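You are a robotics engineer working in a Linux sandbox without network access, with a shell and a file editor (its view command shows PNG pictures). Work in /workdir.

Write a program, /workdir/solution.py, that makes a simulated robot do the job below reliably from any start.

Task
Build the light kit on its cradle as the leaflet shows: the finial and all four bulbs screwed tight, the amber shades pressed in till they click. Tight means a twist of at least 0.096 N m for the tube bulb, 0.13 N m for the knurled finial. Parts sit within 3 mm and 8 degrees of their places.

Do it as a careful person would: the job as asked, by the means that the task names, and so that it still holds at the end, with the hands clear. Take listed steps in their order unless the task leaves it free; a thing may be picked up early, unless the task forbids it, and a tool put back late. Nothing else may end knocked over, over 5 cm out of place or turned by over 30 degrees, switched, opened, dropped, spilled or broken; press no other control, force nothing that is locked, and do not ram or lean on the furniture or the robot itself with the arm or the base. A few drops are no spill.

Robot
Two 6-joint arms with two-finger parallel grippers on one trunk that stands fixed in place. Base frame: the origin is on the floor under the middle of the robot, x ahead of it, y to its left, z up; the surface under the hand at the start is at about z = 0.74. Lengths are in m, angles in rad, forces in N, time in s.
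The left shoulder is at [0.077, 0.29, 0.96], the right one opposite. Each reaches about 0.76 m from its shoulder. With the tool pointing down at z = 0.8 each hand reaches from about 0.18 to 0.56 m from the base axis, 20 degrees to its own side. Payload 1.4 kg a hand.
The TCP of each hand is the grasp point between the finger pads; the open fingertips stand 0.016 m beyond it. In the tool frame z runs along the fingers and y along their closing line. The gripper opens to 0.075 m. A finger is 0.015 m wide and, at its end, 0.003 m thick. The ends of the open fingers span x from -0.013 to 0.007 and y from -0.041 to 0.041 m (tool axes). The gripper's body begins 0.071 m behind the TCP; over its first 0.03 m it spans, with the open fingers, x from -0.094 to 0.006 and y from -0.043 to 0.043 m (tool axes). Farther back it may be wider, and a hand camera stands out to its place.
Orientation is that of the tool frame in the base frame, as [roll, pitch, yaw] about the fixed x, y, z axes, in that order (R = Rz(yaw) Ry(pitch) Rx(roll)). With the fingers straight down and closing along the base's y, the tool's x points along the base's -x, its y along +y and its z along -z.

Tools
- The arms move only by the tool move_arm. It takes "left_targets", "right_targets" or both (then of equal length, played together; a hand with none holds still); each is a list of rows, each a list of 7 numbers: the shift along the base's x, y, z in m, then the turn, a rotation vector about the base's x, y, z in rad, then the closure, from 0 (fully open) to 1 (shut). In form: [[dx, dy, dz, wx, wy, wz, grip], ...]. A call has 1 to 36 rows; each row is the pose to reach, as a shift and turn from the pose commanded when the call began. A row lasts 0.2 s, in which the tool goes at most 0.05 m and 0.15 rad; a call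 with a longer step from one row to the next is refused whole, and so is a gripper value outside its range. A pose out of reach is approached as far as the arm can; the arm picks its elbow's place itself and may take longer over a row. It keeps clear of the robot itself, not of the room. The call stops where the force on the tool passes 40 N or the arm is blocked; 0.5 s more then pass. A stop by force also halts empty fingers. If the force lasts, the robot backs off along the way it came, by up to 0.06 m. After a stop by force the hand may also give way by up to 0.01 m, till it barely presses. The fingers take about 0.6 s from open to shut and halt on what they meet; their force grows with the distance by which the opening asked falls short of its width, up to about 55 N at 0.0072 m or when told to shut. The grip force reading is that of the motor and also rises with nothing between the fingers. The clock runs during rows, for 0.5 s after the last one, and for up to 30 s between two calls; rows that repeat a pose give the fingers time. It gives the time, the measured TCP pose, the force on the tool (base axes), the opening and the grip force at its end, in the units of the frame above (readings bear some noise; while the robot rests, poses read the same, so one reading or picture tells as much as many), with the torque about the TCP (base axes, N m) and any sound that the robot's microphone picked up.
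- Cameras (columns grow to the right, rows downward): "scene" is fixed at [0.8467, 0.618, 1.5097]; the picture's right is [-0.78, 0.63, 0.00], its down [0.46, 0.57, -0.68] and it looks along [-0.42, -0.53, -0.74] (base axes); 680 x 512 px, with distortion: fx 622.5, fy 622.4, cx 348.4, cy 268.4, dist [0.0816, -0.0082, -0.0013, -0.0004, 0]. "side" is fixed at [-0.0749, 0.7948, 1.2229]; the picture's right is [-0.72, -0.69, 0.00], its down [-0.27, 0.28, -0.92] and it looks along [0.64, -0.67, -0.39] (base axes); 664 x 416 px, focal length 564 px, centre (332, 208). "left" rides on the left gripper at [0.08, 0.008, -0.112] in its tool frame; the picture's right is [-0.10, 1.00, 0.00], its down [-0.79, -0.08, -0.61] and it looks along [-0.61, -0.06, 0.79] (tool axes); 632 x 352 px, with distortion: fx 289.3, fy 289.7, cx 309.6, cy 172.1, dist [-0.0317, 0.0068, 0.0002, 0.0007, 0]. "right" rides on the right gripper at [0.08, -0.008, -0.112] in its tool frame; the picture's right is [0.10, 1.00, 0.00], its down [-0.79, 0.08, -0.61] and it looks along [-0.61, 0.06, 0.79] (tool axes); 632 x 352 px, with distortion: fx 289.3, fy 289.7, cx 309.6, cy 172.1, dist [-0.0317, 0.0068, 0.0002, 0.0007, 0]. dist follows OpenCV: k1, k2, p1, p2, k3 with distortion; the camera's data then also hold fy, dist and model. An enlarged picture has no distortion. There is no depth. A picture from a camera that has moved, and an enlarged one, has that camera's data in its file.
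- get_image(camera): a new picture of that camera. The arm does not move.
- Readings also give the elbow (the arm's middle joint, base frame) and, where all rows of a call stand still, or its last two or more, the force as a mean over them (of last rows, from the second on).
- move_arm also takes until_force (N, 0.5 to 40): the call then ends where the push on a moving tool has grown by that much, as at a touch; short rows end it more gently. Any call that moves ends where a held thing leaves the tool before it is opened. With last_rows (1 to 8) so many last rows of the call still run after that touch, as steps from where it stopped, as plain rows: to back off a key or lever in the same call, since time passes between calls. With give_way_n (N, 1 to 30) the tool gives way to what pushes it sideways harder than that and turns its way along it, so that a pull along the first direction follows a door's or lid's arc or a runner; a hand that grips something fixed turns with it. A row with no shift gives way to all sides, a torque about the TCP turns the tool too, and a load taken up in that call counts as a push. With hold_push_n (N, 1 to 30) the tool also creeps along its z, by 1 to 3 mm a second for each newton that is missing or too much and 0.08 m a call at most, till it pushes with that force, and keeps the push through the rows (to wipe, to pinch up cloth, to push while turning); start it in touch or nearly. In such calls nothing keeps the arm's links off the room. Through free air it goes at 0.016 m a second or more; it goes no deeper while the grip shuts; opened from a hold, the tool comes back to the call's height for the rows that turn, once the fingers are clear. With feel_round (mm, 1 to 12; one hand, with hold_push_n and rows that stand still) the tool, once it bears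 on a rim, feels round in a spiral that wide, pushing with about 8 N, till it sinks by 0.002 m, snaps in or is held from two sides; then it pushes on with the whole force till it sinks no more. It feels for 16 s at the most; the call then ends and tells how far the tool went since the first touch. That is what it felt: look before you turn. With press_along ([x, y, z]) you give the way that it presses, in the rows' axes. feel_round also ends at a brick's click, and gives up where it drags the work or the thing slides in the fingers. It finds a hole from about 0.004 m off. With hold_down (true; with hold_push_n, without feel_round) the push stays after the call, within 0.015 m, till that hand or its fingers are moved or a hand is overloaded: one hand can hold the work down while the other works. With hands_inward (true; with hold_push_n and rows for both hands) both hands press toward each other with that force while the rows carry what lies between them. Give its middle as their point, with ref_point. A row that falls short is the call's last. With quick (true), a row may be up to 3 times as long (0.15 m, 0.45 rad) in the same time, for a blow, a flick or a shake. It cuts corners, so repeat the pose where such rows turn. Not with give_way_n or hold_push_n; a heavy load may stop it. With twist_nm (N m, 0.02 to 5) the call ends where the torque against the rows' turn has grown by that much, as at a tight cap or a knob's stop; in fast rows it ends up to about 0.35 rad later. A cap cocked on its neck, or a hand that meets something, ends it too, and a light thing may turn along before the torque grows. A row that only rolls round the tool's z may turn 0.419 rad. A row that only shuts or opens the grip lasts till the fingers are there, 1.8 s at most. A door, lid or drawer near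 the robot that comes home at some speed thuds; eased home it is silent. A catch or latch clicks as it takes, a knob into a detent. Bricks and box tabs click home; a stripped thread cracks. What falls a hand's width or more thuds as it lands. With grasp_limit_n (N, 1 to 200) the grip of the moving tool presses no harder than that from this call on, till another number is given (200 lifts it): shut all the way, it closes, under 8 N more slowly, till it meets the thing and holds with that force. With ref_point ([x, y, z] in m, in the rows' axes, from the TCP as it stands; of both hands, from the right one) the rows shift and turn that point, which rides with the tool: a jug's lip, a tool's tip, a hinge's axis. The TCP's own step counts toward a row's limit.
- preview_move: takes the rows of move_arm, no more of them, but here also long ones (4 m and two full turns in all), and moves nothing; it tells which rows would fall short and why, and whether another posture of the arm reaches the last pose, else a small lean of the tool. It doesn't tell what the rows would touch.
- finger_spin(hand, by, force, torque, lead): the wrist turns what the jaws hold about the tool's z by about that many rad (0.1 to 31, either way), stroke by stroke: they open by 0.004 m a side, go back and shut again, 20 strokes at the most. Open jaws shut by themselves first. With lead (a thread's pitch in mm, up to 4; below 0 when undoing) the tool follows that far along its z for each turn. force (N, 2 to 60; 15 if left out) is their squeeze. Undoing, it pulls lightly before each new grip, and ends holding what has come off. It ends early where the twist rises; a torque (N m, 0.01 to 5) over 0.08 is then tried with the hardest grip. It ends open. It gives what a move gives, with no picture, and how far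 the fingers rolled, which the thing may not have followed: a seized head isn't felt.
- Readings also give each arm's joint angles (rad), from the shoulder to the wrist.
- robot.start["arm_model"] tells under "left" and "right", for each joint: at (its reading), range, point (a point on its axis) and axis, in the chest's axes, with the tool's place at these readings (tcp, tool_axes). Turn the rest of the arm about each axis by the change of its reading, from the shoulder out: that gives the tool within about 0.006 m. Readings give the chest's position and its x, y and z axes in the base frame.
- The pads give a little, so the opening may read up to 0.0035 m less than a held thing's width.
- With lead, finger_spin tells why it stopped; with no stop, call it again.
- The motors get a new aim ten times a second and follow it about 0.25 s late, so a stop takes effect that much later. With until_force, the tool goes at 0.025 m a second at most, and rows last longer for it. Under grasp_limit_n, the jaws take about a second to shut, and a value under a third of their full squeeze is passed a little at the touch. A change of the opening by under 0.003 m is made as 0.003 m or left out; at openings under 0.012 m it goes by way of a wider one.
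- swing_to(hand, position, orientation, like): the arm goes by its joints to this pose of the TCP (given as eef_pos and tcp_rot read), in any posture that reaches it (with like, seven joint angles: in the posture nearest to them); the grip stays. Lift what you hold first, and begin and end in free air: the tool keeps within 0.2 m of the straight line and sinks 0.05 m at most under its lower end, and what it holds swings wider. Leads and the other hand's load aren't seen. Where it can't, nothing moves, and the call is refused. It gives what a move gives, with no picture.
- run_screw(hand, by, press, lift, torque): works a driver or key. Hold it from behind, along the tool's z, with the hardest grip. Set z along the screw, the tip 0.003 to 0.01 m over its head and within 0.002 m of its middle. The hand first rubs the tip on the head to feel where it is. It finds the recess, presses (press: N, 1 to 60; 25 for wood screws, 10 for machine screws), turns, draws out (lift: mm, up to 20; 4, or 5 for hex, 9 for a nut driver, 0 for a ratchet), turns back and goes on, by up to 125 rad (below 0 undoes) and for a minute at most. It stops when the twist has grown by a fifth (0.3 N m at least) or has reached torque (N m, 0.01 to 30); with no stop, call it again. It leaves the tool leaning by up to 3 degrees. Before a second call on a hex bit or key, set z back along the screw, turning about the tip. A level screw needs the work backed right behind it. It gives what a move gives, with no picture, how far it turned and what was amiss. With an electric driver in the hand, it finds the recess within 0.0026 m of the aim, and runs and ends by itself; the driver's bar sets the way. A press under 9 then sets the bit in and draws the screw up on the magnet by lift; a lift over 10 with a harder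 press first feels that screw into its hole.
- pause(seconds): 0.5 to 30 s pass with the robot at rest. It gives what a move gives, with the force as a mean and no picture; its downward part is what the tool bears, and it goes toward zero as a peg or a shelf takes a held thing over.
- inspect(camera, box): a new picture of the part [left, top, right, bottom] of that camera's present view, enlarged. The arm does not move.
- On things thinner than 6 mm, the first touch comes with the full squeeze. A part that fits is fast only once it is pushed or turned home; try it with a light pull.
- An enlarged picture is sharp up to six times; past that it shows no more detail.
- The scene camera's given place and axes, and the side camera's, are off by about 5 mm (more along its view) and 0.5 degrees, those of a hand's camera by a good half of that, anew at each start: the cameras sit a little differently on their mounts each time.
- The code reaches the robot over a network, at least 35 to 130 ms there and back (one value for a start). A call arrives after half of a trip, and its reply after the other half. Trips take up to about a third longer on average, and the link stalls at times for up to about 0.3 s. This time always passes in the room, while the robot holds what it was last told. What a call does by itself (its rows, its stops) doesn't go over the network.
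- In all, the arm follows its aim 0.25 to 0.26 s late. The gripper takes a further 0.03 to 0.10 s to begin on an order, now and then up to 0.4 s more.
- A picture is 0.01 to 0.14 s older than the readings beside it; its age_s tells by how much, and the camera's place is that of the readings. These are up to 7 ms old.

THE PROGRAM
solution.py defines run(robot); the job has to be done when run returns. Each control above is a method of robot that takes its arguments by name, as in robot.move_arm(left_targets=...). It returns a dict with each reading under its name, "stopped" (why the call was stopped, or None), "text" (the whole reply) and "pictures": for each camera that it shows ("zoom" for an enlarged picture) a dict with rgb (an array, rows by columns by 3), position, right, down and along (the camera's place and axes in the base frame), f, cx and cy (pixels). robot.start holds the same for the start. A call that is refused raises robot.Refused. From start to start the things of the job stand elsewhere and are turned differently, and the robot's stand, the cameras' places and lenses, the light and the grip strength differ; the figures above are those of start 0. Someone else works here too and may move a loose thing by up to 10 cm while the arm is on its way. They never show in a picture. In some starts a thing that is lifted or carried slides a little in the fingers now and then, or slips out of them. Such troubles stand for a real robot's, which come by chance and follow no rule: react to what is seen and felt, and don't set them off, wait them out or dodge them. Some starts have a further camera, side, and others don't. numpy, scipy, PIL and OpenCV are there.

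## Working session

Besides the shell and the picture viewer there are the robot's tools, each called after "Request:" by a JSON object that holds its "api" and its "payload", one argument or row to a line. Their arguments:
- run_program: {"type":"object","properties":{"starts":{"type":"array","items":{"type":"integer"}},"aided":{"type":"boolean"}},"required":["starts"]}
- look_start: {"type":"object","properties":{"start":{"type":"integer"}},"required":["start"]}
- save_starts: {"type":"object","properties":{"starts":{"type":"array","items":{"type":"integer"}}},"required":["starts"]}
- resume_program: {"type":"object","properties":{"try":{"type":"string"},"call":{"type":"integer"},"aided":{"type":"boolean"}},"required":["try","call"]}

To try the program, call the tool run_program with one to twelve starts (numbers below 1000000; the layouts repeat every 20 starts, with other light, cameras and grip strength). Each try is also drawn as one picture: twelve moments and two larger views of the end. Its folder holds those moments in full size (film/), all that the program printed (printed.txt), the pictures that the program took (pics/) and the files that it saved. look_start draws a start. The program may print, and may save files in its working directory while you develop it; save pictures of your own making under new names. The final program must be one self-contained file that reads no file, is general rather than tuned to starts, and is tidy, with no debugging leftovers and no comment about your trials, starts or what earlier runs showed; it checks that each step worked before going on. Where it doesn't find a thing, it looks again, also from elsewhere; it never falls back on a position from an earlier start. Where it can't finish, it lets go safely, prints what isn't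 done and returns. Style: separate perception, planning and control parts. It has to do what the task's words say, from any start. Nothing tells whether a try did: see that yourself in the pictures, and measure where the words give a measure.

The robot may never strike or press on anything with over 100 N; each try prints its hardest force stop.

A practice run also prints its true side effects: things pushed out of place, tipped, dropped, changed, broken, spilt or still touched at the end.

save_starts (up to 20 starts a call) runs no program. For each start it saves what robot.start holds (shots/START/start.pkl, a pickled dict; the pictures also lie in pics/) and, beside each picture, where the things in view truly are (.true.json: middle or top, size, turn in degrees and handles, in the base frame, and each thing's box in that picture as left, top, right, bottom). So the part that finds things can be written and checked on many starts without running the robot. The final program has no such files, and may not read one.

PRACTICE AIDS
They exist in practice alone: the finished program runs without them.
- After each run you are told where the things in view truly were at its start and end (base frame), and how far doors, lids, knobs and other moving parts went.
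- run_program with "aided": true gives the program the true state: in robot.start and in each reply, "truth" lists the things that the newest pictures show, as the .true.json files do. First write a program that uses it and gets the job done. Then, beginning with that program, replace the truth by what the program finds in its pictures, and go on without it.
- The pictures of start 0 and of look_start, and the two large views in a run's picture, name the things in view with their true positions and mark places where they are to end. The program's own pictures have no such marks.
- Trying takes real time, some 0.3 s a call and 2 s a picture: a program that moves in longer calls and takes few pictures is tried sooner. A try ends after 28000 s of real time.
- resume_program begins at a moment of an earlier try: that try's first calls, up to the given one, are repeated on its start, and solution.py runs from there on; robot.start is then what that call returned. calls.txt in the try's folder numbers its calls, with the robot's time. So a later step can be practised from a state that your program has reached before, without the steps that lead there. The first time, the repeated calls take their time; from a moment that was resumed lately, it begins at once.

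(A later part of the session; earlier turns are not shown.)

```bash
cd /workdir/dev; cat s5_plan.py
```

```text
# ============================================================================
# Planning
# ============================================================================


@dataclass
class Grip:
    """How a kind of part is held."""
    heights: tuple      # mm above its foot at which the pads may meet it, the best first
    floor: float        # mm above its foot under which the fingers stay
    force: float        # N


GRIPS = dict(cap=Grip((5, 3), 1.5, 20), neck=Grip((13,), 3, 18), finial=Grip((9,), 1.5, 60),
             cup=Grip((8, 4.5), 1.5, 18), sleeve=Grip((24, 12), 16, 15), bulb=Grip((46, 58, 35), 25, 20),
             shade=Grip((78, 65), 30, 45))
FINGER_ROOM = 7 * MM
MAX_LEAN = 56 * DEG     # of the fingers, from straight down
THREADS = dict(finial=(1.33 * MM, 0.13), bulb=(2.55 * MM, 0.096))     # pitch, and the twist in N m that is tight
ANGLES = np.arange(-180, 180, 5) * DEG


@dataclass(eq=False)
class Place:
    """Where a part belongs."""
    name: str
    kind: str
    home: np.ndarray        # the part's pose when it is home
    rest: float             # height at which its foot comes to rest, before it is screwed or pressed home
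    entries: np.ndarray     # heights at which its foot has to go over or into something
    part: Thing = None      # the part that sits there

    @property
    def foot(self):
        return self.home[:3, 3]

    def at(self, height):
        return shifted(self.home, UP * (height - self.foot[2]))

    def admits(self, part, entry, floor):
        """Whether a part that was lowered past an entry toward a floor has gone in, rather than onto or beside it."""
        depth, aside = entry - part.foot[2], norm((part.foot - self.foot)[:2])
        entered = entry <= self.rest or (depth > 0.7 * MM and aside < 3 * MM + 0.2 * depth)
        return entered and self.rest - 3.5 * MM < part.foot[2] < floor + (3.5 if tilt_of(self.home) < 0.1 else 9) * MM


def leaflet():
    """The places in the order in which they are filled; far sockets first, as the hand reaches over the near ones."""
    centre = {"": 0 * UP}
    sockets = dict(zip(("far right ", "far left ", "near right ", "near left "), SOCKET_SPOTS))
    return [Place(name + kind, kind, pose(p=spot + UP * home * MM), rest * MM, np.array(entries) * MM)
            for kind, spots, home, rest, entries in (
                ("cap", centre, 52, 52, [97.5]), ("neck", centre, 66, 66, [97.5]), ("finial", centre, 88, 95.5, [97.5]),
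                ("cup", sockets, 46, 46, [83.8]), ("sleeve", sockets, 48.2, 48.2, [83.8]),
                ("bulb", sockets, 69, 76.2, [83.8]), ("shade", sockets, 48, 49.2, [146, 59]))
            for name, spot in spots.items()]


def spare_place(kind, at):
    """A place on the board; a part that stands there may have to go onto its stand."""
    stand = SHAPES[STANDS[kind]].height if kind in STANDS and at[2, 2] > 0.9 else -1
    return Place("board", kind, at, at[2, 3], np.array([max(at[2, 3], stand)]))


@dataclass(frozen=True)
class Hold:
    """How the fingers hold a part: at a height above its foot, and leaning from its axis by an angle."""
    kind: str
    height: float
    lean: float

    def setback(self):
        """How far the TCP stays behind that point, so that the fingertips keep off what the part rests on."""
        axes, shape = hand_axes(0, self.lean), SHAPES[self.kind]
        tips = FINGERTIPS @ axes.T
        rests = ((-UP, self.height - GRIPS[self.kind].floor * MM, 0.45),
                 (UP, shape.height - self.height - 1.5 * MM, 0.6),
                 (np.array([np.sign(self.lean), 0, 0]), shape.radius - 1.5 * MM, 0.7))
        return max([0] + [((tips @ down).max() - room) / (down @ axes[:, 2])
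                          for down, room, least in rests if down @ axes[:, 2] > least])

    def tool(self, at, spin):
        """The tool's pose about a part at a pose, turned by an angle, or each of several, round the part's axis."""
        axes = hand_axes(spin, self.lean)
        return at @ pose(axes, UP * self.height - axes[..., 2] * self.setback)

    def carrying(self, part, at, spin):
        """The tool's pose that brings the part between its fingers, as it is seen to sit there, to a pose."""
        axes = self.tool(at, spin)[:3, :3]
        axes = turn(between(axes @ part.local[:3, 2], at[:3, 2])) @ axes
        return pose(axes, at[:3, 3] - axes @ part.local[:3, 3])

    def rise(self, at):
        """How far over its grip the hand waits while it looks at a part at a pose."""
        return Solid(self.kind, at).points[:, 2].max() - carry(at, UP * self.height)[2] + 30 * MM


def open_width(kind):
    return min(2 * (SHAPES[kind].radius + FINGER_ROOM), 0.075)


def wire_points(corners, spacing):
    """Points along the lines between all pairs of corners."""
    return np.vstack([np.linspace(a, b, 2 + int(norm(b - a) / spacing)) for a, b in itertools.combinations(corners, 2)])


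def hand_points(opening):
    """Points that stand for the hand, its camera and the wrist, in tool axes."""
    fingers = [wire_points(on_finger(block, side, opening), spacing * MM)
               for block, spacing in zip(FINGER_BLOCKS, (6, 15)) for side in (-1, 1)]
    camera = np.array(list(itertools.product((66, 102), (-24, 24), (-134, -98)))) * MM
    stick = np.array(list(itertools.product((-10, 70), (-14, 14), (-108,)))) * MM
    palm = np.array(list(itertools.product((-94, 7), (-45, 45), (-71, -125)))) * MM
    return np.vstack(fingers + [wire_points(corners, 12 * MM) for corners in (camera, stick, palm)])


class Relief:
    """How high things stand over each spot of the table, with their sides pushed out by a margin."""
    CORNER, CELLS = np.array([-0.55, -0.85]), (900, 1700)

    def __init__(self, solids, margin):
        x, y = (self.CORNER[k] + np.arange(self.CELLS[k]) * MM for k in (0, 1))
        self.top = np.full(self.CELLS, TABLE, np.float32)
        (near, right), (far, left) = BOARD.min(0) - margin, BOARD.max(0) + margin
        self.top[np.ix_((x > near) & (x < far), (y > right) & (y < left))] = 0
        self.top[:, (y < right - 0.04) | (y > left + 0.08)] = 0.04
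        leaflet = x - (BOARD[:, 0].max() + 0.015 - margin)
        self.top = np.maximum(self.top, np.where(leaflet > 0, np.minimum(0.02 + 2.5 * leaflet, 0.3), TABLE)[:, None],
                              dtype=np.float32)
        discs = []
        for solid in solids:
            r, z = solid.shape.r, solid.shape.z
            share = np.linspace(0, len(r) - 1, 1 + (len(r) - 1) * (1 if solid.upright else 6))
            for radius, height in zip(*(np.interp(share, np.arange(len(r)), values) for values in (r, z))):
                centre = solid.foot + solid.axis * height
                discs.append((centre[2] + radius * norm(solid.axis[:2]), *centre[:2], radius + margin))
        for top, *centre, radius in sorted(discs):
            cv2.circle(self.top, self.cell(np.array(centre))[::-1].tolist(), round(radius / MM), top, -1)

    def cell(self, spots):
        return np.clip(np.round((spots - self.CORNER) / MM).astype(int), 0, np.array(self.CELLS) - 1)

    def headroom(self, tools, points):
        """How far each of a stack of tool poses could sink before one of its points met something."""
        placed = carry(tools, points)
        cell = self.cell(placed[..., :2])
        return (placed[..., 2] - self.top[cell[..., 0], cell[..., 1]]).min(-1)


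def joint_room(arm, tools):
    """How far, in rad, the arm stays from its limits and from a stretched elbow at each of a stack of poses."""
    angles, bend = arm.angles_for(tools)
    low, high = arm.linkage.range.T
    return np.minimum(np.minimum(angles - low, high - angles).min(1), (bend - 0.4) / 2)


def within_limits(arm, tools):
    """A stack of poses, each turned about its TCP till the joints are off their ends and the elbow isn't stretched."""
    low, high = arm.linkage.range.T
    tools = np.array(tools)
    for _ in range(25):
        angles, bend = arm.angles_for(tools)
        excess = angles - np.clip(angles, low + 0.05, high - 0.05)
        excess[:, 3] += np.clip(0.3 * (0.45 ** 2 - bend ** 2), 0, 0.05)
        for k in np.flatnonzero(norm(excess) > 0.003):
            axes = arm.linkage.forward(angles[k])[2] @ arm.foot.pose[:3, :3].T
            tools[k] = moved(tools[k], np.r_[0, 0, 0, -0.6 * excess[k] @ axes])
    return tools


class Room:
    """Tells where a hand with some opening fits in between solids, also once it has shut on a part."""

    def __init__(self, opening, solids, margin):
        self.tight, self.wide = Relief(solids, margin), Relief(solids, 10 * MM)
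        self.points = hand_points(opening)
        both = np.unique(np.vstack([self.points, hand_points(max(opening - 2 * FINGER_ROOM, 0))]), axis=0)
        self.bulk = both[both[:, 2] < -0.045]
        self.sight = np.outer(np.linspace(0.3, 1, 15), (0.08, 0, -0.112))      # the line from the camera to the fingers

    def costs(self, tools):
        """For a stack of tool poses: up to 1 for lack of room, 1 for a blocked view; inf where the hand doesn't fit."""
        costs = np.where(self.tight.headroom(tools, self.bulk) > 4 * MM, 0.0, np.inf)
        tools, ok = tools[costs == 0], costs == 0
        costs[ok] = np.where(self.tight.headroom(tools, self.points) > 0.5 * MM,
                             np.clip(1 - self.wide.headroom(tools, self.bulk) / (10 * MM), 0, 1)
                             + (self.tight.headroom(tools, self.sight) < 0), np.inf)
        return costs


class Site:
    """A pose in which a part is taken or set down; `rise` is how far the hand has to go up to get clear of it."""

    def __init__(self, at, room, rise=None):
        self.at, self.room, self.rise, self.known = at, room, rise, {}

    def costs(self, arm, hold):
        """What it costs to work here with each of ANGLES as the spin; inf where it can't be done."""
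        if (arm, hold) not in self.known:
            self.known[arm, hold] = costs = np.full(len(ANGLES), np.inf)
            tools = hold.tool(self.at, ANGLES)
            ok = np.flatnonzero((tools[:, 2, 2] < -np.cos(MAX_LEAN)) & (np.abs(tools[:, 2, 1]) < 0.3))
            if len(ok):
                costs[ok] = self.strain(arm, tools[ok], self.rise or hold.rise(self.at))
                costs[costs < np.inf] += self.room.costs(tools[costs < np.inf])
        return self.known[arm, hold]

    @staticmethod
    def strain(arm, tools, rise):
        """How awkward each of a stack of tool poses is for an arm."""
        room = np.minimum(joint_room(arm, tools), joint_room(arm, shifted(tools, UP * rise)))
        outward = tools[:, :3, 3] - arm.shoulder
        lean = np.arccos(np.clip(-tools[:, 2, 2], 0, 1))
        askew = yaw_of(tools) - np.arctan2(outward[:, 1], outward[:, 0])
        costs = 5 * np.maximum(0.25 - room, 0) + 0.75 * lean ** 2 + 10 * tools[:, 2, 1] ** 2 + 0.3 * askew ** 2
        return np.where(room > 0.08, costs, np.inf)


def widest_sweep(costs):
    """The ends of the longest run of spins that can all be used."""
    runs = [list(run) for usable, run in itertools.groupby(range(len(ANGLES)), lambda k: costs[k] < np.inf) if usable]
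    run = max(runs, key=len)
    return ANGLES[run[0]], ANGLES[run[-1]]


@dataclass
class Transfer:
    """How one arm takes a part and sets it down."""
    cost: float
    arm: Arm
    hold: Hold
    take_spin: float
    put_spin: float
    sweep: tuple


@functools.cache
def holds_for(kind):
    """The ways to hold a kind of part, each with its cost."""
    holds = {Hold(kind, height * MM, lean): 0.5 * rank + 0.5 * (lean < -DEG)
             for rank, height in enumerate(GRIPS[kind].heights) for lean in ANGLES}
    return {hold: cost + 0.3 * (hold.setback > 12 * MM) for hold, cost in holds.items() if hold.setback < 14.5 * MM}


def plan_transfers(arms, kind, source, target, screwed=False):
    """All the ways in which some arms can bring a part from one site to another."""
    sites = sorted((source, target), key=lambda site: -len(site.known))
    tilts, plans = [tilt_of(site.at) for site in sites], []
    for arm, (hold, cost) in itertools.product(arms, holds_for(kind).items()):
        if all(abs(abs(hold.lean) - tilt) < MAX_LEAN for tilt in tilts) and \
                all(site.costs(arm, hold).min() < np.inf for site in sites):
            take, put = source.costs(arm, hold), target.costs(arm, hold)
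            sweep = widest_sweep(put)
            if not screwed or np.ptp(sweep) > 33 * DEG:
                cost += take.min() + put.min() + (1.5 / np.ptp(sweep) if screwed else 0)
                plans.append(Transfer(cost, arm, hold, ANGLES[take.argmin()], ANGLES[put.argmin()], sweep))
    return plans


def spare_poses(scene, part, lying):
    """Poses in which a part could be left on the board, those between the arms first.

    A flat part isn't laid down, but leant so far that it topples the right way up,
    or else left upside down where there is more room for that.
    """
    shape, others = part.shape, scene.without(part)
    midway = np.mean([arm.shoulder for arm in scene.arms.values()], 0) + (0.38, 0, 0)
    if part.kind == "bulb" and not lying:
        spots = [thing.foot + UP * HOLDER_FLOOR for thing in others if thing.kind == "holder"]
        spots = [spot for spot in spots if scene.has_room(spot, 0.016, [t for t in others if t.kind != "holder"])]
    else:
        radius = part.bound if lying else shape.radius
        spots = grid(BOARD.min(0) + max(radius, 0.03), BOARD.max(0) - max(radius, 0.03), 0.02 if lying else 0.015)
        spots = [spot for spot in spots if scene.has_room(spot, radius + 0.014, others)]
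    spots = sorted(spots, key=lambda spot: norm(spot - midway))[:80]
    if not lying:
        return [pose(p=spot) for spot in spots]
    if not shape.flat:
        return [shape.resting(spot, np.pi / 2, direction) for spot in spots for direction in ANGLES[::6]]
    leant = [(spot + turn(direction * UP)[:, 0] * shape.radius * (1.2 - np.cos(tilt)), tilt, direction)
             for tilt in np.array([40, 70, 75, 80]) * DEG for spot in spots for direction in ANGLES[::6]]
    leant = [way for way in leant if scene.has_room(way[0], 0.02, others) and scene.board.covers(way[0], -0.01)]
    tall = [thing for thing in others if thing.shape.height > 0.03]
    roomy = [(spot, np.pi) for spot in spots if scene.has_room(spot, 0.09, tall) and norm(spot - part.middle) > 0.04]
    return [shape.resting(*way) for way in leant + roomy]


def source_site(scene, part, margin):
    """The site at which a loose part is taken; it can't lie lower than the ground, however it is seen."""
    sunk = max(scene.board.level(part.middle) - part.shape.lowest(part.pose), 0)
    return Site(shifted(part.pose, UP * min(sunk, 3 * MM)), Room(open_width(part.kind), scene.without(part), margin))


def plan_supply(scene, place, active, margin):
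    """Which loose part to bring where next to fill a place: the part, the place it goes to, and the transfer; or None.

    A part that can't be brought there in one go is stood on the board first, or laid there the right way round.
    """
    kind, arms, screwed = place.kind, list(scene.arms.values()), place.kind in THREADS
    parts = [part for part in scene.loose(kind) if norm((part.foot - place.foot)[:2]) < 0.03] or scene.loose(kind)
    sources = {part: source_site(scene, part, margin) for part in parts}
    room = sources[parts[0]].room if len(parts) == 1 else Room(open_width(kind), scene.things, margin)
    target = Site(place.at(place.rest), room, place.entries[0] - place.rest + 0.03)
    options = [(plan.cost + 0.3 * (plan.arm is not active) - 3 * norm(part.foot - plan.arm.shoulder), part, place, plan)
               for part in parts for plan in plan_transfers(arms, kind, sources[part], target, screwed)]
    for part in parts:
        if options or all(sources[part].costs(arm, hold).min() == np.inf for arm in arms for hold in holds_for(kind)):
            continue
        stages = {target: 0.0}
        for lying in (False, True):
            onward = dict(list(stages.items())[:7])
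            for at in [] if options else spare_poses(scene, part, lying):
                spare = Site(at, sources[part].room)
                rest = [10 * tilt_of(at)] if lying and part.shape.flat else \
                    [plan.cost + cost for site, cost in onward.items()
                     for plan in plan_transfers(arms, kind, spare, site, screwed and site is target)]
                if rest:
                    stages[spare] = min(rest) + 1
                    options += [(plan.cost + min(rest), part, spare_place(kind, at), plan)
                                for plan in plan_transfers(arms, kind, sources[part], spare)]
                if len({id(option[2].home) for option in options}) >= 8:
                    break
    return min(options, key=lambda option: option[0])[1:] if options else None


def plan_clearing(scene, kind):
    """Which neighbour to move where, so that a hemmed-in part of some kind can be gripped; as plan_supply gives it."""
    arms = scene.arms.values()
    pairs = [(norm((other.middle - part.middle)[:2]) - other.shape.radius, part, other) for part in scene.loose(kind)
             for other in scene.things if other.kind in PARTS and other.kind != kind and not other.mounted]
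    for distance, part, other in sorted(pairs, key=lambda pair: pair[0]):
        if distance < 0.09 and other.upright:
            source, spots = source_site(scene, other, 2 * MM), spare_poses(scene, other, False)
            options = [(plan.cost, other, spare_place(other.kind, at), plan)
                       for at in [at for at in spots if norm(at[:3, 3] - part.middle) > 0.16][:20]
                       for plan in plan_transfers(arms, other.kind, source, Site(at, source.room))]
            if options:
                return min(options, key=lambda option: option[0])[1:]
    return None


def plan_drag(scene, part, wanted):
    """How to drag a flat part into the open, if it has less room round it than is wanted.

    A corner of the shut fingers hooks into its hole. Gives the arm, the tool's pose there, and the way; or None.
    """
    room, ways = Room(0, scene.without(part), 2 * MM), grid((-0.09, -0.09), (0.09, 0.09), 0.01)
    cell = room.tight.cell((part.middle + np.linspace(0, ways, 15))[..., :2])
    free = cv2.distanceTransform(np.uint8(room.tight.top < 5 * MM), cv2.DIST_L2, 5)[cell[..., 0], cell[..., 1]]
    free = free * MM - part.shape.radius
    gains = np.minimum(free[-1], 0.035) - free[0] - 0.1 * norm(ways)
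    gains *= (free[0] < wanted) & (free > np.minimum(free[0], 0) - MM).all(0)
    gains *= scene.board.covers(part.middle + ways, -0.03)
    for way in ways[np.argsort(-gains)[:min(np.count_nonzero(gains > 5 * MM), 30)]]:
        hook, options = part.middle * (1, 1, 0) + (part.shape.r[0] - 6 * MM) * unit(way) + UP * 3 * MM, []
        for arm, lean in itertools.product(scene.arms.values(), np.arange(20, 46, 5) * DEG):
            axes = hand_axes(ANGLES, lean)
            tools = [pose(axes, hook - axes @ FINGERTIPS[0] + share * way) for share in (0, 0.3, 0.6, 1)]
            costs = sum(Site.strain(arm, T, 0.04) + room.costs(T) for T in tools)
            options.append((costs.min(), arm, tools[0][costs.argmin()], way))
        if min(option[0] for option in options) < np.inf:
            return min(options, key=lambda option: option[0])[1:]
    return None


def plan_work(scene, place, active, margin):
    """The best way to grip the part at a place in order to screw or press it home, or None."""
    at, room = place.at(place.part.foot[2]), Room(open_width(place.kind), scene.without(place.part), margin)
    plans = plan_transfers(scene.arms.values(), place.kind, Site(at, room), Site(at, room, 0.01), place.kind in THREADS)
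    return min(plans, key=lambda plan: plan.cost + (plan.arm is not active), default=None)


def yaw_of(tool):
    return np.arctan2(-tool[..., 0, 1], tool[..., 1, 1])


def blend(start, goal, shares):
    """Poses between two others; the yaw never passes through the backward direction."""
    yaws = yaw_of(start), yaw_of(goal)
    a, b = (turn(-yaw * UP) @ T[:3, :3] for yaw, T in zip(yaws, (start, goal)))
    shares = np.asarray(shares)[:, None]
    axes = turn((yaws[0] + shares * (yaws[1] - yaws[0])) * UP) @ turn(shares * rotvec(b @ a.T)) @ a
    return pose(axes, start[:3, 3] + shares * (goal[:3, 3] - start[:3, 3]))


def plan_route(arm, start, goal, points, relief):
    """Poses that lead straight up from `start`, in a low arch over a relief, and straight down to `goal`."""
    shares = np.linspace(0, 1, 60)
    route = blend(start, goal, shares)
    for _ in range(2):      # the higher the hand goes, the more it may have to lean
        needed = route[:, 2, 3] + np.maximum(30 * MM - relief.headroom(within_limits(arm, route), points), 0)
        corners = np.vstack([np.c_[shares, needed], (0.5, -10)])
        arch = np.sort(ConvexHull(corners).vertices)[:-1]
        route[:, 2, 3] = np.interp(shares, *corners[arch].T)
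    return np.concatenate([[start], route, [goal]])


def lifting_pose(arm, part, goal, points, relief):
    """The pose, at the present height, from which a carried part is best lifted on its way to a goal.

    It is to go as short a way as it can high up, and over spots where it could fall onto something or off the board.
    """
    room = cv2.distanceTransform(np.uint8((relief.top >= 0) & (relief.top < 10 * MM)), cv2.DIST_L2, 3) * MM
    start, here = arm.tool.pose, part.middle * (1, 1, 0)
    there = carry(goal @ inv(start), part.middle) * (1, 1, 0)
    low, rise = part.shape.lowest(part.pose), max(goal[2, 3] - start[2, 3], 0)

    def hazard(a, b):
        cell = relief.cell(np.linspace(a, b, 20)[..., :2])
        return np.clip(1 - room[cell[..., 0], cell[..., 1]] / (2 * part.bound), 0.15, 1).mean(0)

    spots = np.vstack([here, grid(BOARD.min(0) + 0.04, BOARD.max(0) - 0.04, 0.02)])
    risks = low * norm(spots - here) * hazard(here, spots) + (low + rise / 2) * rise * hazard(spots, spots) \
        + 0.3 * (low + rise) * norm(there - spots) * hazard(spots, there)
    for spot in spots[np.argsort(risks)[:np.count_nonzero(risks < 0.9 * risks[0])]]:
        via = shifted(start, spot - here)
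        if joint_room(arm, np.array([via, shifted(via, UP * rise)])).min() > 0.1 and \
                relief.headroom(blend(start, via, np.linspace(0, 1, 20)), points).min() > 15 * MM:
            return via
    return start


def plan_carrying(arm, part, goal, points, relief):
    """Poses that carry a part low to where it is best lifted, up, and over a relief to a goal."""
    via = lifting_pose(arm, part, goal, points, relief)
    route = functools.partial(plan_route, arm, points=points, relief=relief)
    lifted = shifted(via, UP * (route(via, goal)[:, 2, 3].max() - via[2, 3]))
    return np.concatenate([route(arm.tool.pose, via)[:-1], route(lifted, goal)])


def pace(route, speed, turning):
    """Poses along a route, one for each row: at most `speed` m and `turning` rad apart, slower at its ends."""
    steps = np.array([gap(a, b) for a, b in zip(route, route[1:])])
    clock = np.r_[0, np.cumsum(np.maximum(norm(steps[:, :3]) / speed, norm(steps[:, 3:]) / turning) + 1e-9)]
    rows = np.arange(int(np.ceil(clock[-1] + 1.5 * min(clock[-1] / 2, 1) ** 2)))
    pushes = np.minimum(np.minimum(rows + 1.5, rows[::-1] + 1.5) / 3, 1)
    times = np.cumsum(pushes) / pushes.sum() * clock[-1]
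    index = np.minimum(np.searchsorted(clock, times) - 1, len(steps) - 1)
    shares = (times - clock[index]) / np.diff(clock)[index]
    return np.array([moved(route[k], steps[k] * share) for k, share in zip(index, shares)])


def short_steps(poses):
    """The poses, with more put in where a step would be too long for one row."""
    result = poses[:1]
    for a, b in zip(poses, poses[1:]):
        step = gap(a, b)
        count = 1 + int(max(norm(step[:3]) / 0.045, norm(step[3:]) / 0.14))
        result += [moved(a, step * (k + 1) / count) for k in range(count)]
    return result


def viewpoint(arm, spot, swing=0.0):
    """A pose, high over everything, from which the hand's camera sees a spot on the ground; or None."""
    outward = spot - arm.shoulder
    for margin, back, lean in itertools.product((0.2, 0.1), (0, 0.05, 0.1, 0.2), np.arange(0, 26, 5) * DEG):
        axes = hand_axes(np.arctan2(outward[1], outward[0]) + swing, lean)
        place = spot - axes @ (-0.07, 0, 0.22) - back * unit(outward * (1, 1, 0))
        tool = pose(axes, np.r_[place[:2], 0.21])
        if joint_room(arm, tool[None])[0] > margin:
            return tool
    return None
```

```bash
cd /workdir/dev; cat s2_models.py; cat lg.sh; cat t83.py; cat rp.py
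```

```text
# ============================================================================
# Models of the things
# ============================================================================

COLOURS = {name: np.array(rgb, float) for name, rgb in dict(
    cream=(235, 230, 185), white=(240, 240, 228), black=(50, 50, 45), brass=(225, 175, 65),
    wood=(165, 115, 60), amber=(200, 125, 40), board=(62, 86, 115), table=(235, 208, 145),
    hole=(70, 65, 45), grey=(170, 165, 145), rim=(330, 260, 90)).items()}


class Shape:
    """A solid of revolution about z.

    Each row is (radius, height, colour) in mm; the rows go from below up the
    outside, and a row's colour holds until the next row. A clear shape lets light
    through, a shiny one mirrors its surroundings, and a rounded one has no creases.
    """

    def __init__(self, *rows, clear=False, shiny=False, rounded=False, ends_alike=False):
        self.clear, self.shiny, self.ends_alike = clear, shiny, ends_alike
        self.paint = np.array([COLOURS[row[2]] for row in rows[:-1]])
        profile = np.array([row[:2] for row in rows], float) * MM
        self.r, self.z = profile.T
        step = np.diff(profile, axis=0)
        self.normal = unit(step[:, ::-1] * (1, -1))
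        self.rise = np.where(np.abs(step[:, 1]) < 1e-5, 1e-5, step[:, 1])
        self.slope = step[:, 0] / self.rise
        self.radius, self.height = self.r.max(), self.z.max()
        self.flat = self.height < self.radius
        before, after = np.roll(self.normal, 1, axis=0), self.normal
        self.crease = ((before * after).sum(1) < np.cos(36 * DEG)) & (not rounded) | \
                      (np.roll(self.paint, 1, axis=0) != self.paint).any(1)

    def lowest(self, at):
        """The height of its lowest point at a pose, or at each of a stack of poses."""
        upward = at[..., 2, 2, None]
        return at[..., 2, 3] + (self.z * upward - self.r * np.sqrt(np.maximum(1 - upward ** 2, 0))).min(-1)

    def resting(self, spot, tilt, direction=0.0):
        """Its pose with its middle over a spot on the ground, and its top tilted toward a direction."""
        axes = turn(direction * UP) @ turn([0, tilt, 0])
        return pose(axes, spot - axes[:, 2] * (1, 1, 0) * self.height / 2 - UP * self.lowest(pose(axes)))

    def contour(self, eye, spacing):
        """Points and tangents of the outline and the creases, as seen from the point eye."""
        far, bearing = np.hypot(*eye[:2]), np.arctan2(eye[1], eye[0])
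        out = []
        for i, (nr, nz) in enumerate(self.normal):
            r, z = self.r[i], self.z[i]
            if r > MM:
                count = max(10, int(2 * np.pi * r / spacing))
                a = np.arange(count) * 2 * np.pi / count
                seen = [n[0] * (far * np.cos(a) - r) + n[1] * (eye[2] - z) > 0 for n in self.normal[[i - 1, i]]]
                a = a[seen[0] | seen[1] if self.crease[i] else seen[0] ^ seen[1]] + bearing
                c, s = np.cos(a), np.sin(a)
                out.append(np.c_[r * c, r * s, z + 0 * a, -s, c, 0 * a])
            grazing = (r - nz * (eye[2] - z) / nr) / far if nr > 0.05 else 2
            if abs(grazing) < 1:
                dr, dz = self.r[i + 1] - r, self.z[i + 1] - z
                count = max(1, round(np.hypot(dr, dz) / spacing))
                f = (np.arange(count) + 0.5) / count
                for a in bearing + np.arccos(grazing) * np.array([-1, 1]):
                    way = np.array([dr * np.cos(a), dr * np.sin(a), dz])
                    points = (r * np.cos(a), r * np.sin(a), z) + f[:, None] * way
                    out.append(np.c_[points, np.tile(unit(way), (count, 1))])
        out = np.vstack(out)
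        return out[:, :3], out[:, 3:]

    def crossings(self, eye, rays):
        """Distance at which each ray enters through each band of the profile (inf: it doesn't)."""
        r_eye = self.r[:-1] + self.slope * (eye[2] - self.z[:-1])
        widen = rays[:, 2:] * self.slope
        a = (rays[:, :2] ** 2).sum(1)[:, None] - widen ** 2
        b = (rays[:, :2] @ eye[:2])[:, None] - r_eye * widen
        disc = b * b - a * (eye[:2] @ eye[:2] - r_eye ** 2)
        t = (-b - np.sign(self.rise) * np.sqrt(np.abs(disc))) / a
        share = (eye[2] + t * rays[:, 2:] - self.z[:-1]) / self.rise
        return np.where((disc > 0) & (share >= 0) & (share <= 1) & (t > 0), t, np.inf)


SHAPES = dict(
    cap=Shape((4.5, 0, "cream"), (28, 0, "grey"), (28, 8, "cream"), (23, 12.3, "cream"), (12, 13.8, "cream"),
              (4.5, 14, "hole"), (4.5, 0, None)),
    neck=Shape((4.5, 0, "black"), (9, 0, "black"), (9, 22, "black"), (4.5, 22, "black"), (4.5, 0, None),
               ends_alike=True),
    finial=Shape((0, 0, "brass"), (9.2, 0, "brass"), (11, 2.5, "brass"), (11, 14, "brass"), (9.5, 17, "brass"),
                 (5, 20, "brass"), (6.2, 24, "brass"), (3.9, 29.1, "brass"), (0, 30.9, None),
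                 shiny=True, rounded=True),
    cup=Shape((10.9, 0, "brass"), (29, 0, "brass"), (29, 12.8, "brass"), (27.6, 12.8, "brass"), (27.6, 2, "brass"),
              (10.9, 2, "brass"), (10.9, 0, None)),
    sleeve=Shape((10.7, 0, "white"), (13, 0, "white"), (13, 34, "white"), (10.7, 34, "grey"), (10.7, 0, None),
                 ends_alike=True),
    bulb=Shape((0, 0, "grey"), (7, 0, "grey"), (7, 14, "white"), (9.6, 18.5, "white"), (14.5, 25.5, "white"),
               (16, 31.4, "white"), (16, 62.2, "white"), (14.5, 69.2, "white"), (9.2, 74.6, "white"),
               (5, 76.2, "white"), (0, 76.4, None)),
    shade=Shape((24.2, 0, "amber"), (25.3, 0, "amber"), (25.3, 11.5, "amber"), (29.4, 21.5, "amber"),
                (29.4, 100, "rim"), (26.5, 100, "amber"), (26.5, 21.5, "amber"), (24.2, 11.5, "amber"),
                (24.2, 0, None), clear=True),
    holder=Shape((7.7, 0, "wood"), (14, 0, "wood"), (14, 18, "wood"), (7.7, 18, "wood"), (7.7, 0, None)),
    peg=Shape((0, 0, "wood"), (8.8, 0, "wood"), (8.8, 7, "wood"), (0, 7, None)),
    pin=Shape((0, 0, "wood"), (3.7, 0, "wood"), (3.7, 9, "wood"), (0, 9, None)),
    body=Shape((0, 0, "cream"), (57, 0, "cream"), (57, 3.8, "cream"), (56, 5, "cream"), (56, 32, "cream"),
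               (53, 42, "cream"), (47.7, 46.5, "cream"), (42, 49.8, "cream"), (25, 51.5, "cream"), (0, 52, None)),
    stud=Shape((0, 52, "brass"), (3.9, 52, "brass"), (3.9, 95.8, "brass"), (1.7, 97.5, "brass"), (0, 97.5, None),
               rounded=True),
    socket=Shape((0, 0, "wood"), (12, 0, "wood"), (12, 42, "cream"), (21, 42, "grey"), (21, 46, "cream"),
                 (10, 46, "black"), (10, 81.6, "black"), (8.9, 83.8, "black"), (7.8, 83.8, "brass"),
                 (7.8, 65.5, "brass"), (0, 65.5, None)),
)
PARTS = dict(cap=1, neck=1, finial=1, cup=4, sleeve=4, bulb=4, shade=4)
STANDS = dict(bulb="holder", sleeve="peg", neck="pin")      # what keeps a part upright on the board
HOLDER_FLOOR = 3 * MM

# The kit's own frame lies on the board under the stud; x points away from the board's lettering.
SOCKET_SPOTS = 0.105 * np.sqrt(0.5) * np.array([[1, -1, 0], [1, 1, 0], [-1, -1, 0], [-1, 1, 0]])
BOARD = np.array([[-0.195, -0.359], [0.124, -0.359], [0.124, 0.359], [-0.195, 0.359]])
GROUND = BOARD.min(0) - (0.025, 0.05), BOARD.max(0) + (0.015, 0.08)    # free table; the leaflet stands behind it
TABLE = -9 * MM

# A finger, in tool axes, with y counted outward from its gripping face.
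FINGER_BLOCKS = [np.array(block) * MM for block in (
    [(x, y, z) for x, z, thick in ((7, 16, 3), (-9, 16, 3), (7, -16, 9), (-36, -16, 9)) for y in (0, thick)],
    [(x, y, z) for x, z, thick in ((7, -16, 9), (-36, -16, 9), (7, -52, 25), (-70, -52, 25),
                                   (7, -70, 26), (-94, -70, 26)) for y in (0, thick)])]
FINGERTIPS = np.array([(7, 0, 16), (-9, 0, 16)]) * MM       # the corners at its end
PALM_BLOCK = np.array(list(itertools.product((-94, 7), (-50, 50), (-101, -63)))) * MM
# Its straight edges that the hand camera sees: two ends, and a point on the finger's side of the edge.
FINGER_EDGES = np.array([[(5.6, 3.67, 10.2), (5.7, 7.82, -12.5), (0, 2, -10)],
                         [(5.9, 10.8, -19.6), (5.7, 23.5, -49.5), (0, 5, -30)],
                         [(-7.8, -0.28, 12.7), (-41.4, 1.31, -24.2), (0, 4, -20)],
                         [(6.51, 0.87, 13.7), (6.65, 2.43, 14.34), (0, 2, 0)]]) * MM


def on_finger(points, side, opening):
    return points * (1, side, 1) + (0, side * opening / 2, 0)


class Linkage:
    """The six joints of an arm, in the base frame: a swing, three parallel hinges, and two at the wrist."""
    JOINTS = [0, 1, 3, 4, 5, 6]
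    WEIGHTS = (15.0, 10.0, 4.0, 8.0)    # N: upper arm, forearm, wrist, hand
    STIFFNESS = np.array([80.0, 80.0, 80.0, 10.0, 10.0, 10.0])  # N m per rad

    def __init__(self, model, chest):
        self.rest, self.range = (np.array(model[key], float)[self.JOINTS] for key in ("at", "range"))
        self.points = carry(chest, np.array(model["point"])[self.JOINTS])
        self.axes = unit(np.array(model["axis"], float)[self.JOINTS]) @ chest[:3, :3].T
        self.home = chest @ pose(nearest_rotation(np.array(model["tool_axes"]).T), model["tcp"])
        self.wrist = self.points[5] + self.axes[5] * ((self.points[4] - self.points[5]) @ self.axes[5])

    def forward(self, angles):
        """The tool's pose, and a point and the direction of each joint's axis."""
        T, points, axes = np.eye(4), [], []
        for point, axis, angle in zip(self.points, self.axes, angles - self.rest):
            points.append(carry(T, point))
            axes.append(T[:3, :3] @ axis)
            T = T @ hinge(point, axis * angle)
        return T @ self.home, np.array(points), np.array(axes)

    def loads(self, angles):
        """The torque that the arm's own weight puts on each joint."""
        tool, p, axes = self.forward(angles)
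        centres = np.array([(p[1] + p[2]) / 2, (p[2] + p[3]) / 2, p[4], carry(tool, (-0.044, 0, -0.11))])
        moments = np.cross(centres - p[:, None], -UP) * np.array(self.WEIGHTS)[:, None]
        borne = np.array([1, 2, 3, 5]) >= np.arange(6)[:, None]
        return ((moments * borne[..., None]).sum(1) * axes).sum(1)

    def torques(self, angles, force):
        """The torque that a force on the tool puts on each joint."""
        tool, p, axes = self.forward(angles)
        return (np.cross(tool[:3, 3] - p, force) * axes).sum(1)

    def inverse(self, tools):
        """Joint angles for a stack of tool poses, and how far the elbow is bent (0: out of reach)."""
        p, a = self.points, self.axes
        motion = tools @ inv(self.home)
        swing = angle_about(a[0], self.wrist - p[0], carry(motion, self.wrist) - p[0])
        motion = hinge(p[0], -swing[:, None] * a[0]) @ motion
        finger_way = motion[:, :3, :3] @ a[5]
        pitch = angle_about(a[1], a[5], finger_way)
        tilt = turn(pitch[:, None] * a[1])
        side = angle_about(tilt @ a[4], tilt @ a[5], finger_way)
        roll = angle_about(finger_way, tilt @ a[4], motion[:, :3, :3] @ a[4])
        span = carry(motion, self.wrist) - tilt @ (self.wrist - p[3]) - p[1]
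        upper, fore = p[2] - p[1], p[3] - p[2]
        cosine = (norm(span) ** 2 - upper @ upper - fore @ fore) / (2 * norm(upper) * norm(fore))
        bend = np.arccos(np.clip(cosine, -1, 1))
        elbow = bend - angle_about(a[1], upper, fore)
        lift = angle_about(a[1], upper + turn(elbow[:, None] * a[1]) @ fore, span)
        return self.rest + np.c_[swing, lift, elbow, pitch - lift - elbow, side, roll], bend
#!/bin/bash
# lg.sh RUN : compact log
sed -e 's/ rows \[/ r [/' -e "s/{'until_force': [0-9]*} stopped in row \([0-9]*\).*/UF\1/" -e "s/{'twist_nm': [0-9.]*} stopped in row \([0-9]*\).*/TW\1/" -e 's/  */ /g' -e 's/\[ /[/g' -e 's/0000000000000001//' /workdir/runs/$1/log.txt | grep -v -e checkpoint | cut -c1-${2:-170}
from rp import *
def finger_calls(run):
    """(arm, [calls of the wide picture]) for each calibration"""
    out=[]
    ends=[int(l[1:].split()[0]) for l in open(f'/workdir/runs/{run}/log.txt') if '] mount [' in l]
    used={c for L in looks(run) for c in L['calls']}
    for e in ends:
        cs=[c for c in pics(run) if e-18<c<e and c not in used]; cs.sort()
        cs=cs[-6:]
        out.append((pics(run)[cs[0]].split('_')[-1][:-4],cs))
    return out
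if __name__=='__main__':
    run=sys.argv[1]; name,cs=finger_calls(run)[int(sys.argv[2])]; print(name,cs)
    DEV.robot=None
    job=DEV.load(sorted(glob.glob(f'/workdir/runs/{run}/ck*.pkl'))[-1]); arm=job.scene.arms[name]
    rows=[]
    for k,w in enumerate((.022,.045,.075)):
        ims=[]
        for c in cs[2*k:2*k+2]:
            v=view_of(run,c); im=v.rgb.astype(np.uint8).copy()
            for M,col in ((arm.given_mount,(0,255,0)),(arm.camera.local,(255,0,0))):
                v.pose=M
                for p in finger_outline(v,np.eye(4),w).pixels: cv2.circle(im,tuple(np.round(p*16).astype(int).tolist()),20,col,-1,cv2.LINE_AA,4)
            ims.append(cv2.resize(im,(632,352)))
        rows.append(np.hstack(ims))
    cv2.imwrite('../tmp/a.png',np.vstack(rows)[:,:,::-1])
"""offline replay of looks"""
from lib import *
import glob
def looks(run):
    out=[]
    with open(f'/workdir/runs/{run}/looks.pkl','rb') as f:
        while True:
            try: out.append(pickle.load(f))
            except EOFError: return out
@functools.cache
def pics(run):
    calls=[int(l.split()[0]) for l in open(f'/workdir/runs/{run}/calls.txt') if l[0].isdigit() and l.split()[3] in('get_image','inspect')]
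    files=sorted((f for f in glob.glob(f'/workdir/runs/{run}/pics/*.png') if not f.split('/')[-1].startswith('000')),key=lambda f:int(f.split('/')[-1].split('_')[0]))
    return dict(zip(calls[::-1],files[::-1]))
def view_of(run,call,cam=None,first=0):
    p=pics(run)[call]
    d=json.load(open(p[:-4]+'.json')); d['rgb']=cv2.imread(p)[:,:,::-1]; v=View(d)
    if cam is not None: v.pose=cam
    return v
def world(L):
    solids=[Solid(k,T) for k,T,_,_ in L['things']]; covers=[hand_cover(*h) for h in L['hands']]
    return solids,Board(L['board']),lambda v,p:np.any([c(v,p) for c in covers],0)
class Replay:
    """a robot that hands out recorded pictures; set .calls to the call before the next picture"""
    def __init__(s,run,job):
        s.run=run; s.scene=job.scene; s.calls=0; s.time=0; job.scene.robot=s; DEV.robot=s; DEV.images=False
    def pic(s,call):
        p=pics(s.run)[call]; d=json.load(open(p[:-4]+'.json')); d['rgb']=cv2.imread(p)[:,:,::-1]; return d
    def goto(s,arm,call,opening):
        tool=View(s.pic(call)).pose@inv(arm.given_mount); arm.opening=opening
        arm.joints.read(arm.linkage.inverse(tool[None])[0][0],tool); s.calls=call-1
    def get_image(s,**k): s.calls+=1; return dict(pictures=dict(a=s.pic(s.calls)))
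    inspect=get_image
```

```bash
cd /workdir/dev; cat s3_vision.py | head -260
```

```text
# ============================================================================
# Perception: pictures and outlines
# ============================================================================


class View:
    """One picture with its lens; `pose` is that of the camera (x right, y down, z along)."""

    def __init__(self, picture):
        self.rgb = np.asarray(picture["rgb"], np.float32)
        self.smooth = cv2.GaussianBlur(self.rgb, (0, 0), 0.8)
        self.size = np.array(self.rgb.shape[1::-1])
        self.f = np.array([picture["f"], picture.get("fy") or picture["f"]])
        self.centre = np.array([picture["cx"], picture["cy"]]) - 0.5
        dist = picture.get("dist")
        self.dist = np.zeros(5) if dist is None else np.asarray(dist, float)
        axes = np.array([picture["right"], picture["down"], picture["along"]], float).T
        self.pose = pose(nearest_rotation(axes), picture["position"])

    @property
    def eye(self):
        return self.pose[:3, 3]

    def local(self, points):
        return (points - self.eye) @ self.pose[:3, :3]

    def project(self, points):
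        """Pixels of points; what lies behind or far beside the camera falls far outside."""
        p = self.local(np.asarray(points))
        x, y = (np.clip(p[..., k] / np.maximum(p[..., 2], 1e-6), -2, 2) for k in (0, 1))
        k1, k2, p1, p2, k3 = self.dist
        r2 = x * x + y * y
        scale = 1 + r2 * (k1 + r2 * (k2 + r2 * k3))
        return np.stack([x * scale + 2 * p1 * x * y + p2 * (r2 + 2 * x * x),
                         y * scale + 2 * p2 * x * y + p1 * (r2 + 2 * y * y)], -1) * self.f + self.centre

    def rays(self, pixels):
        flat = ((np.asarray(pixels, float) - self.centre) / self.f).reshape(-1, 1, 2)
        if self.dist.any():
            flat = cv2.undistortPoints(flat, np.eye(3), self.dist)
        return unit(np.c_[flat[:, 0], np.ones(len(flat))]) @ self.pose[:3, :3].T

    def inside(self, pixels, margin=3):
        return ((pixels > margin) & (pixels < self.size - 1 - margin)).all(-1)

    def colours(self, pixels):
        """Interpolated colours at an array of pixels (rows x columns x 2)."""
        return cv2.remap(self.smooth, pixels.astype(np.float32), None, cv2.INTER_LINEAR,
                         borderMode=cv2.BORDER_REPLICATE)

    def pull(self, points, normals):
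        """How many pixels each point goes along its picture normal per metre along the base's axes."""
        base = self.project(points)
        return np.stack([((self.project(points + 1e-5 * axis) - base) * normals).sum(1) / 1e-5
                         for axis in np.eye(3)], 1)


class Solid:
    """A shape at a pose."""

    def __init__(self, kind, at):
        self.kind, self.shape, self.pose = kind, SHAPES[kind], at

    @property
    def foot(self):
        return self.pose[:3, 3]

    @property
    def axis(self):
        return self.pose[:3, 2]

    @property
    def middle(self):
        return self.foot + self.axis * self.shape.height / 2

    @property
    def upright(self):
        return self.axis[2] > 0.99

    @property
    def plumb(self):
        """Whether it is upright or upside down."""
        return abs(self.axis[2]) > 0.99

    @property
    def bound(self):
        return np.hypot(self.shape.radius, self.shape.height / 2)

    @property
    def points(self):
        """Points on the rings of its profile."""
        around = np.arange(16) * np.pi / 8
        return carry(self.pose, np.vstack([np.c_[r * np.cos(around), r * np.sin(around), z + 0 * around]
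                                           for r, z in zip(self.shape.r, self.shape.z)]))

    def contour(self, view, spacing):
        """Outline points and tangents, about `spacing` pixels apart."""
        step = spacing * norm(self.middle - view.eye) / view.f[0]
        points, tangents = self.shape.contour(carry(inv(self.pose), view.eye), step)
        return carry(self.pose, points), tangents @ self.pose[:3, :3].T

    def trace(self, eye, rays):
        """Where rays enter the solid: their indices, distances (per band) and the colours met first."""
        to_middle = self.middle - eye
        near = np.flatnonzero(to_middle @ to_middle - np.maximum(rays @ to_middle, 0) ** 2 < self.bound ** 2)
        start, ways = carry(inv(self.pose), eye), rays[near] @ self.pose[:3, :3]
        t = self.shape.crossings(start, ways)
        hit = np.isfinite(t).any(1)
        near, ways, t = near[hit], ways[hit], t[hit]
        band = t.argmin(1)
        outward = unit((start + ways * t.min(1)[:, None]) * (1, 1, 0))
        normal = self.shape.normal[band]
        facing_up = normal[:, 0] * (outward @ self.pose[2, :3]) + normal[:, 1] * self.pose[2, 2]
        return near, t, self.shape.paint[band] * (0.62 + 0.38 * facing_up)[:, None]


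class Board:
    """The blue board that carries the cradle; its pose is that of the kit."""
    kind = "board"

    def __init__(self, at):
        self.pose = at

    def contour(self, view, spacing):
        points, tangents = [], []
        for a, b in zip(BOARD, np.roll(BOARD, -1, axis=0)):
            share = np.linspace(0.02, 0.98, int(norm(b - a) / 0.012))[:, None]
            points.append(np.c_[a + share * (b - a), 0 * share])
            tangents.append(np.tile(np.r_[unit(b - a), 0], (len(share), 1)))
        return carry(self.pose, np.vstack(points)), np.vstack(tangents) @ self.pose[:3, :3].T

    def covers(self, points, margin=0.0):
        local = carry(inv(self.pose), points)[..., :2]
        return ((local > BOARD.min(0) - margin) & (local < BOARD.max(0) + margin)).all(-1)

    def level(self, spots):
        """The height of what lies under some spots."""
        return np.where(self.covers(spots), 0, TABLE)


def ground_points(eye, rays, board):
    """Where rays meet the level of the board."""
    return eye + rays * (board.pose[2, 3] - eye[2]) / np.minimum(rays[:, 2:], -1e-6)


def paint_rays(eye, rays, solids, board):
    """Distance to the first opaque solid, the colour to expect, and how sure that is, from -2 to 2."""
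    ground = ground_points(eye, rays, board)
    colour = np.where(board.covers(ground)[:, None], COLOURS["board"], COLOURS["table"])
    sure = np.select([board.covers(ground), board.covers(ground, 0.02)], [2, 1], -2)
    depth = np.full(len(rays), np.inf)
    for solid in sorted(solids, key=lambda s: s.shape.clear):
        index, t, paint = solid.trace(eye, rays)
        if solid.shape.clear:
            kept = 0.5 ** (t < depth[index, None]).sum(1)[:, None]
            colour[index] = colour[index] * kept + (paint + COLOURS["amber"]) / 2 * (1 - kept)
            sure[index] = np.minimum(sure[index], 1)
        else:
            front = t.min(1, initial=np.inf) < depth[index]
            index = index[front]
            depth[index], colour[index] = t[front].min(1, initial=np.inf), paint[front]
            sure[index] = not solid.shape.shiny
    return depth, colour, sure


def hand_cover(tool, opening, margin=1.5 * MM):
    """A function that tells which points a hand at pose `tool` hides from a view."""
    blocks = [PALM_BLOCK] + [on_finger(b, side, opening) for b in FINGER_BLOCKS for side in (-1, 1)]
    faces = [ConvexHull(block).equations for block in blocks]

    def hidden(view, points):
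        eye, points = carry(inv(tool), view.eye), carry(inv(tool), points)
        covered = np.zeros(len(points), bool)
        for face in faces:
            outside, rate = face[:, :3] @ eye + face[:, 3] - margin, (points - eye) @ face[:, :3].T
            t = -outside / np.where(rate == 0, 1e-12, rate)
            covered |= np.where(rate < 0, t, 0).max(1) < np.where(rate >= 0, t, 1).min(1).clip(max=1)
        return covered

    return hidden


@dataclass
class Outline:
    """Visible edge points of some bodies in one view."""
    owner: np.ndarray       # index of the body
    points: np.ndarray
    pixels: np.ndarray
    normals: np.ndarray     # in the picture
    before: np.ndarray      # expected colour on the side from which the normal comes
    step: np.ndarray        # expected change of colour along the normal
    known: np.ndarray       # whether that change can be foreseen

    def __getitem__(self, keep):
        return Outline(*(value[keep] for value in vars(self).values()))

    def __len__(self):
        return len(self.owner)


def predict_outline(view, bodies, solids, board, hidden=None, spacing=6.0, margin=3):
    """The edges of `bodies` that neither `solids` nor the function `hidden` cover up."""
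    owner, points, tangents = [np.zeros(0, int)], [np.zeros((0, 3))], [np.zeros((0, 3))]
    for index, body in enumerate(bodies):
        if isinstance(body, Solid):
            reach = 1.5 * body.bound * view.f[0] / max(view.local(body.middle)[2], 0.01)
            if not view.inside(view.project(body.middle), margin - reach):
                continue
        p, t = body.contour(view, spacing)
        owner.append(np.full(len(p), index))
        points.append(p)
        tangents.append(t)
    owner, points, tangents = np.concatenate(owner), np.vstack(points), np.vstack(tangents)
    pixels = view.project(points)
    along = (view.project(points + 1e-4 * tangents) - pixels) * norm(points - view.eye)[:, None] / (1e-4 * view.f[0])
    keep = view.inside(pixels, margin) & (norm(along) > 0.15)
    if hidden is not None:
        keep[keep] = ~hidden(view, points[keep])
    owner, points, pixels, normals = owner[keep], points[keep], pixels[keep], unit(along[keep])[:, ::-1] * (1, -1)
    if not len(owner):
        return Outline(owner, points, pixels, normals, points, points, owner > 0)
    rays = view.rays(np.vstack([pixels, pixels - 1.5 * normals, pixels + 1.5 * normals]))
    depth, colour, sure = (x.reshape(3, len(owner), *x.shape[1:]) for x in paint_rays(view.eye, rays, solids, board))
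    outline = Outline(owner, points, pixels, normals, colour[1], colour[2] - colour[1], sure[1] + sure[2] >= 2)
    return outline[(depth[0] > norm(points - view.eye) - 2 * MM) & (norm(outline.step) > 35)]


def finger_outline(view, tool, opening):
    """The straight edges of the dark fingers of a hand at pose `tool`."""
    points, tangents, within = [], [], []
    for side, (index, count) in itertools.product((-1, 1), enumerate((12, 14, 16 * (opening > 0.04), 3))):
        a, b, inner = carry(tool, on_finger(FINGER_EDGES[index], side, opening))
        points += list(np.linspace(a, b, count))
        tangents += [unit(b - a)] * count
        within += [inner] * count
    points, count = np.array(points), len(points)
    pixels = view.project(points)
    normals = unit(view.project(points + 1e-4 * np.array(tangents)) - pixels)[:, ::-1] * (1, -1)
    normals *= np.sign(((pixels - view.project(within)) * normals).sum(1))[:, None]
    outline = Outline(np.zeros(count, int), points, pixels, normals, *np.ones((2, count, 3)), np.ones(count, bool))
    return outline[view.inside(pixels)]


def edge_strength(view, outline, reach):
    """How like the expected edge the picture is at whole-pixel offsets -reach..reach along the normals."""
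    offsets = np.arange(-reach - 1, reach + 2)
    line = outline.pixels[:, None] + offsets[:, None] * outline.normals[:, None]
    side = 1.5 * (outline.normals[:, ::-1] * (-1, 1))[:, None]
    colours = (view.colours(line - side) + view.colours(line) + view.colours(line + side)) / 3
    change = (colours[:, 2:] - colours[:, :-2]) / 2
    signed = (change * unit(outline.step)[:, None]).sum(2)
    return np.where(outline.known[:, None], signed - 0.5 * np.sqrt(np.maximum(norm(change) ** 2 - signed ** 2, 0)),
                    0.7 * norm(change))


def find_edges(view, outline, reach):
    """Offset along the normal to the best edge within each point's reach, and a weight from 0 (none) to 1."""
    widest = int(np.ceil(reach.max()))
    strength = edge_strength(view, outline, widest + 1)
```

```bash
cd /workdir/dev; grep -n -e Setback -e Done -e PLAN /workdir/runs/036_start101/log.txt | cut -c1-170 | tail -50
```

```text
122:[68 98s] PLAN cap left [-140.   -0.] c0.49 h5 l15 b14 -25/15 -15/15 [-115.   85.]
131:Done: cap
133:[92 140s] PLAN neck left [-140.   68.] c0.18 h13 l20 b8 -10/20 -15/20 [-110.   75.]
142:Done: neck
144:[119 170s] PLAN finial left [-140.  -68.] c0.76 h9 l25 b11 -35/25 -15/25 [-105.   75.]
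156:[152 214s] PLAN finial left [ 0. -0.] c0.61 h9 l20 b11 -15/20 -15/20 [-115.   85.]
172:Done: finial
174:[260 418s] PLAN far right cup left [ -20. -270.] c1.84 h8 l40 b13 -85/40 -20/40 [-40. -15.]
185:Done: far right cup
187:[292 456s] PLAN far left cup left [ -20. -180.] c1.54 h8 l25 b12 -85/25 -5/25 [-50.  35.]
193:Setback: the cup left the fingers
204:[313 482s] PLAN far left cup left [ -18. -179.] c1.58 h8 l25 b12 -85/25 -5/25 [-50.  35.]
214:Done: far left cup
216:[343 523s] PLAN near right cup right [  71. -270.] c0.72 h8 l30 b13 30/30 45/30 [ 0. 95.]
227:Done: near right cup
229:[386 576s] PLAN near left cup left [  70. -180.] c2.66 h8 l35 b13 -15/35 -10/35 [-90.  75.]
238:Done: near left cup
240:[414 615s] PLAN far right sleeve left [-111.  310.] c0.70 h24 l35 b11 25/35 -20/35 [-60.  15.]
249:Done: far right sleeve
251:[443 648s] PLAN far left sleeve left [-111.  252.] c0.41 h24 l30 b11 20/30 -5/30 [-55.  45.]
259:Done: far left sleeve
261:[475 684s] PLAN near right sleeve left [-110.  136.] c0.19 h24 l20 b10 10/20 -30/20 [-135.   75.]
271:Done: near right sleeve
273:[503 717s] PLAN near left sleeve left [-111.  194.] c0.22 h24 l20 b10 -10/20 -10/20 [-115.   95.]
283:Done: near left sleeve
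285:[531 749s] PLAN far right bulb left [-124. -305.][ 0.28 -0.18  0.94] c1.79 h46 l55 b5 -33/35 -20/55 [-80.  35.]
295:Setback: the bulb isn't where it should be
457:[638 981s] PLAN far right bulb left [-110. -251.] c1.82 h46 l40 b0 -20/40 -20/40 [-65.  20.]
468:[672 1021s] PLAN far right bulb left [ 74. -74.] c1.74 h46 l45 b4 -20/45 -20/45 [-75.  30.]
485:Done: far right bulb
487:[768 1171s] PLAN far left bulb left [-110. -188.] c1.40 h46 l35 b0 -55/35 -5/35 [-60.  45.]
498:[801 1213s] PLAN far left bulb left [75. 74.] c1.28 h46 l35 b0 -5/35 -5/35 [-65.  55.]
512:Done: far left bulb
514:[877 1343s] PLAN near right bulb left [-110. -125.] c0.44 h46 l10 b0 -35/10 -30/10 [-140.   80.]
523:[911 1388s] PLAN near right bulb left [-74. -74.] c0.49 h46 l15 b0 -30/15 -30/15 [-140.   80.]
533:Done: near right bulb
626:Setback: no bulb is within reach
716:Setback: no bulb is within reach
810:Setback: no bulb is within reach
900:Setback: no bulb is within reach
995:Setback: no bulb is within reach
1088:Setback: no bulb is within reach
1187:Setback: no bulb is within reach
```

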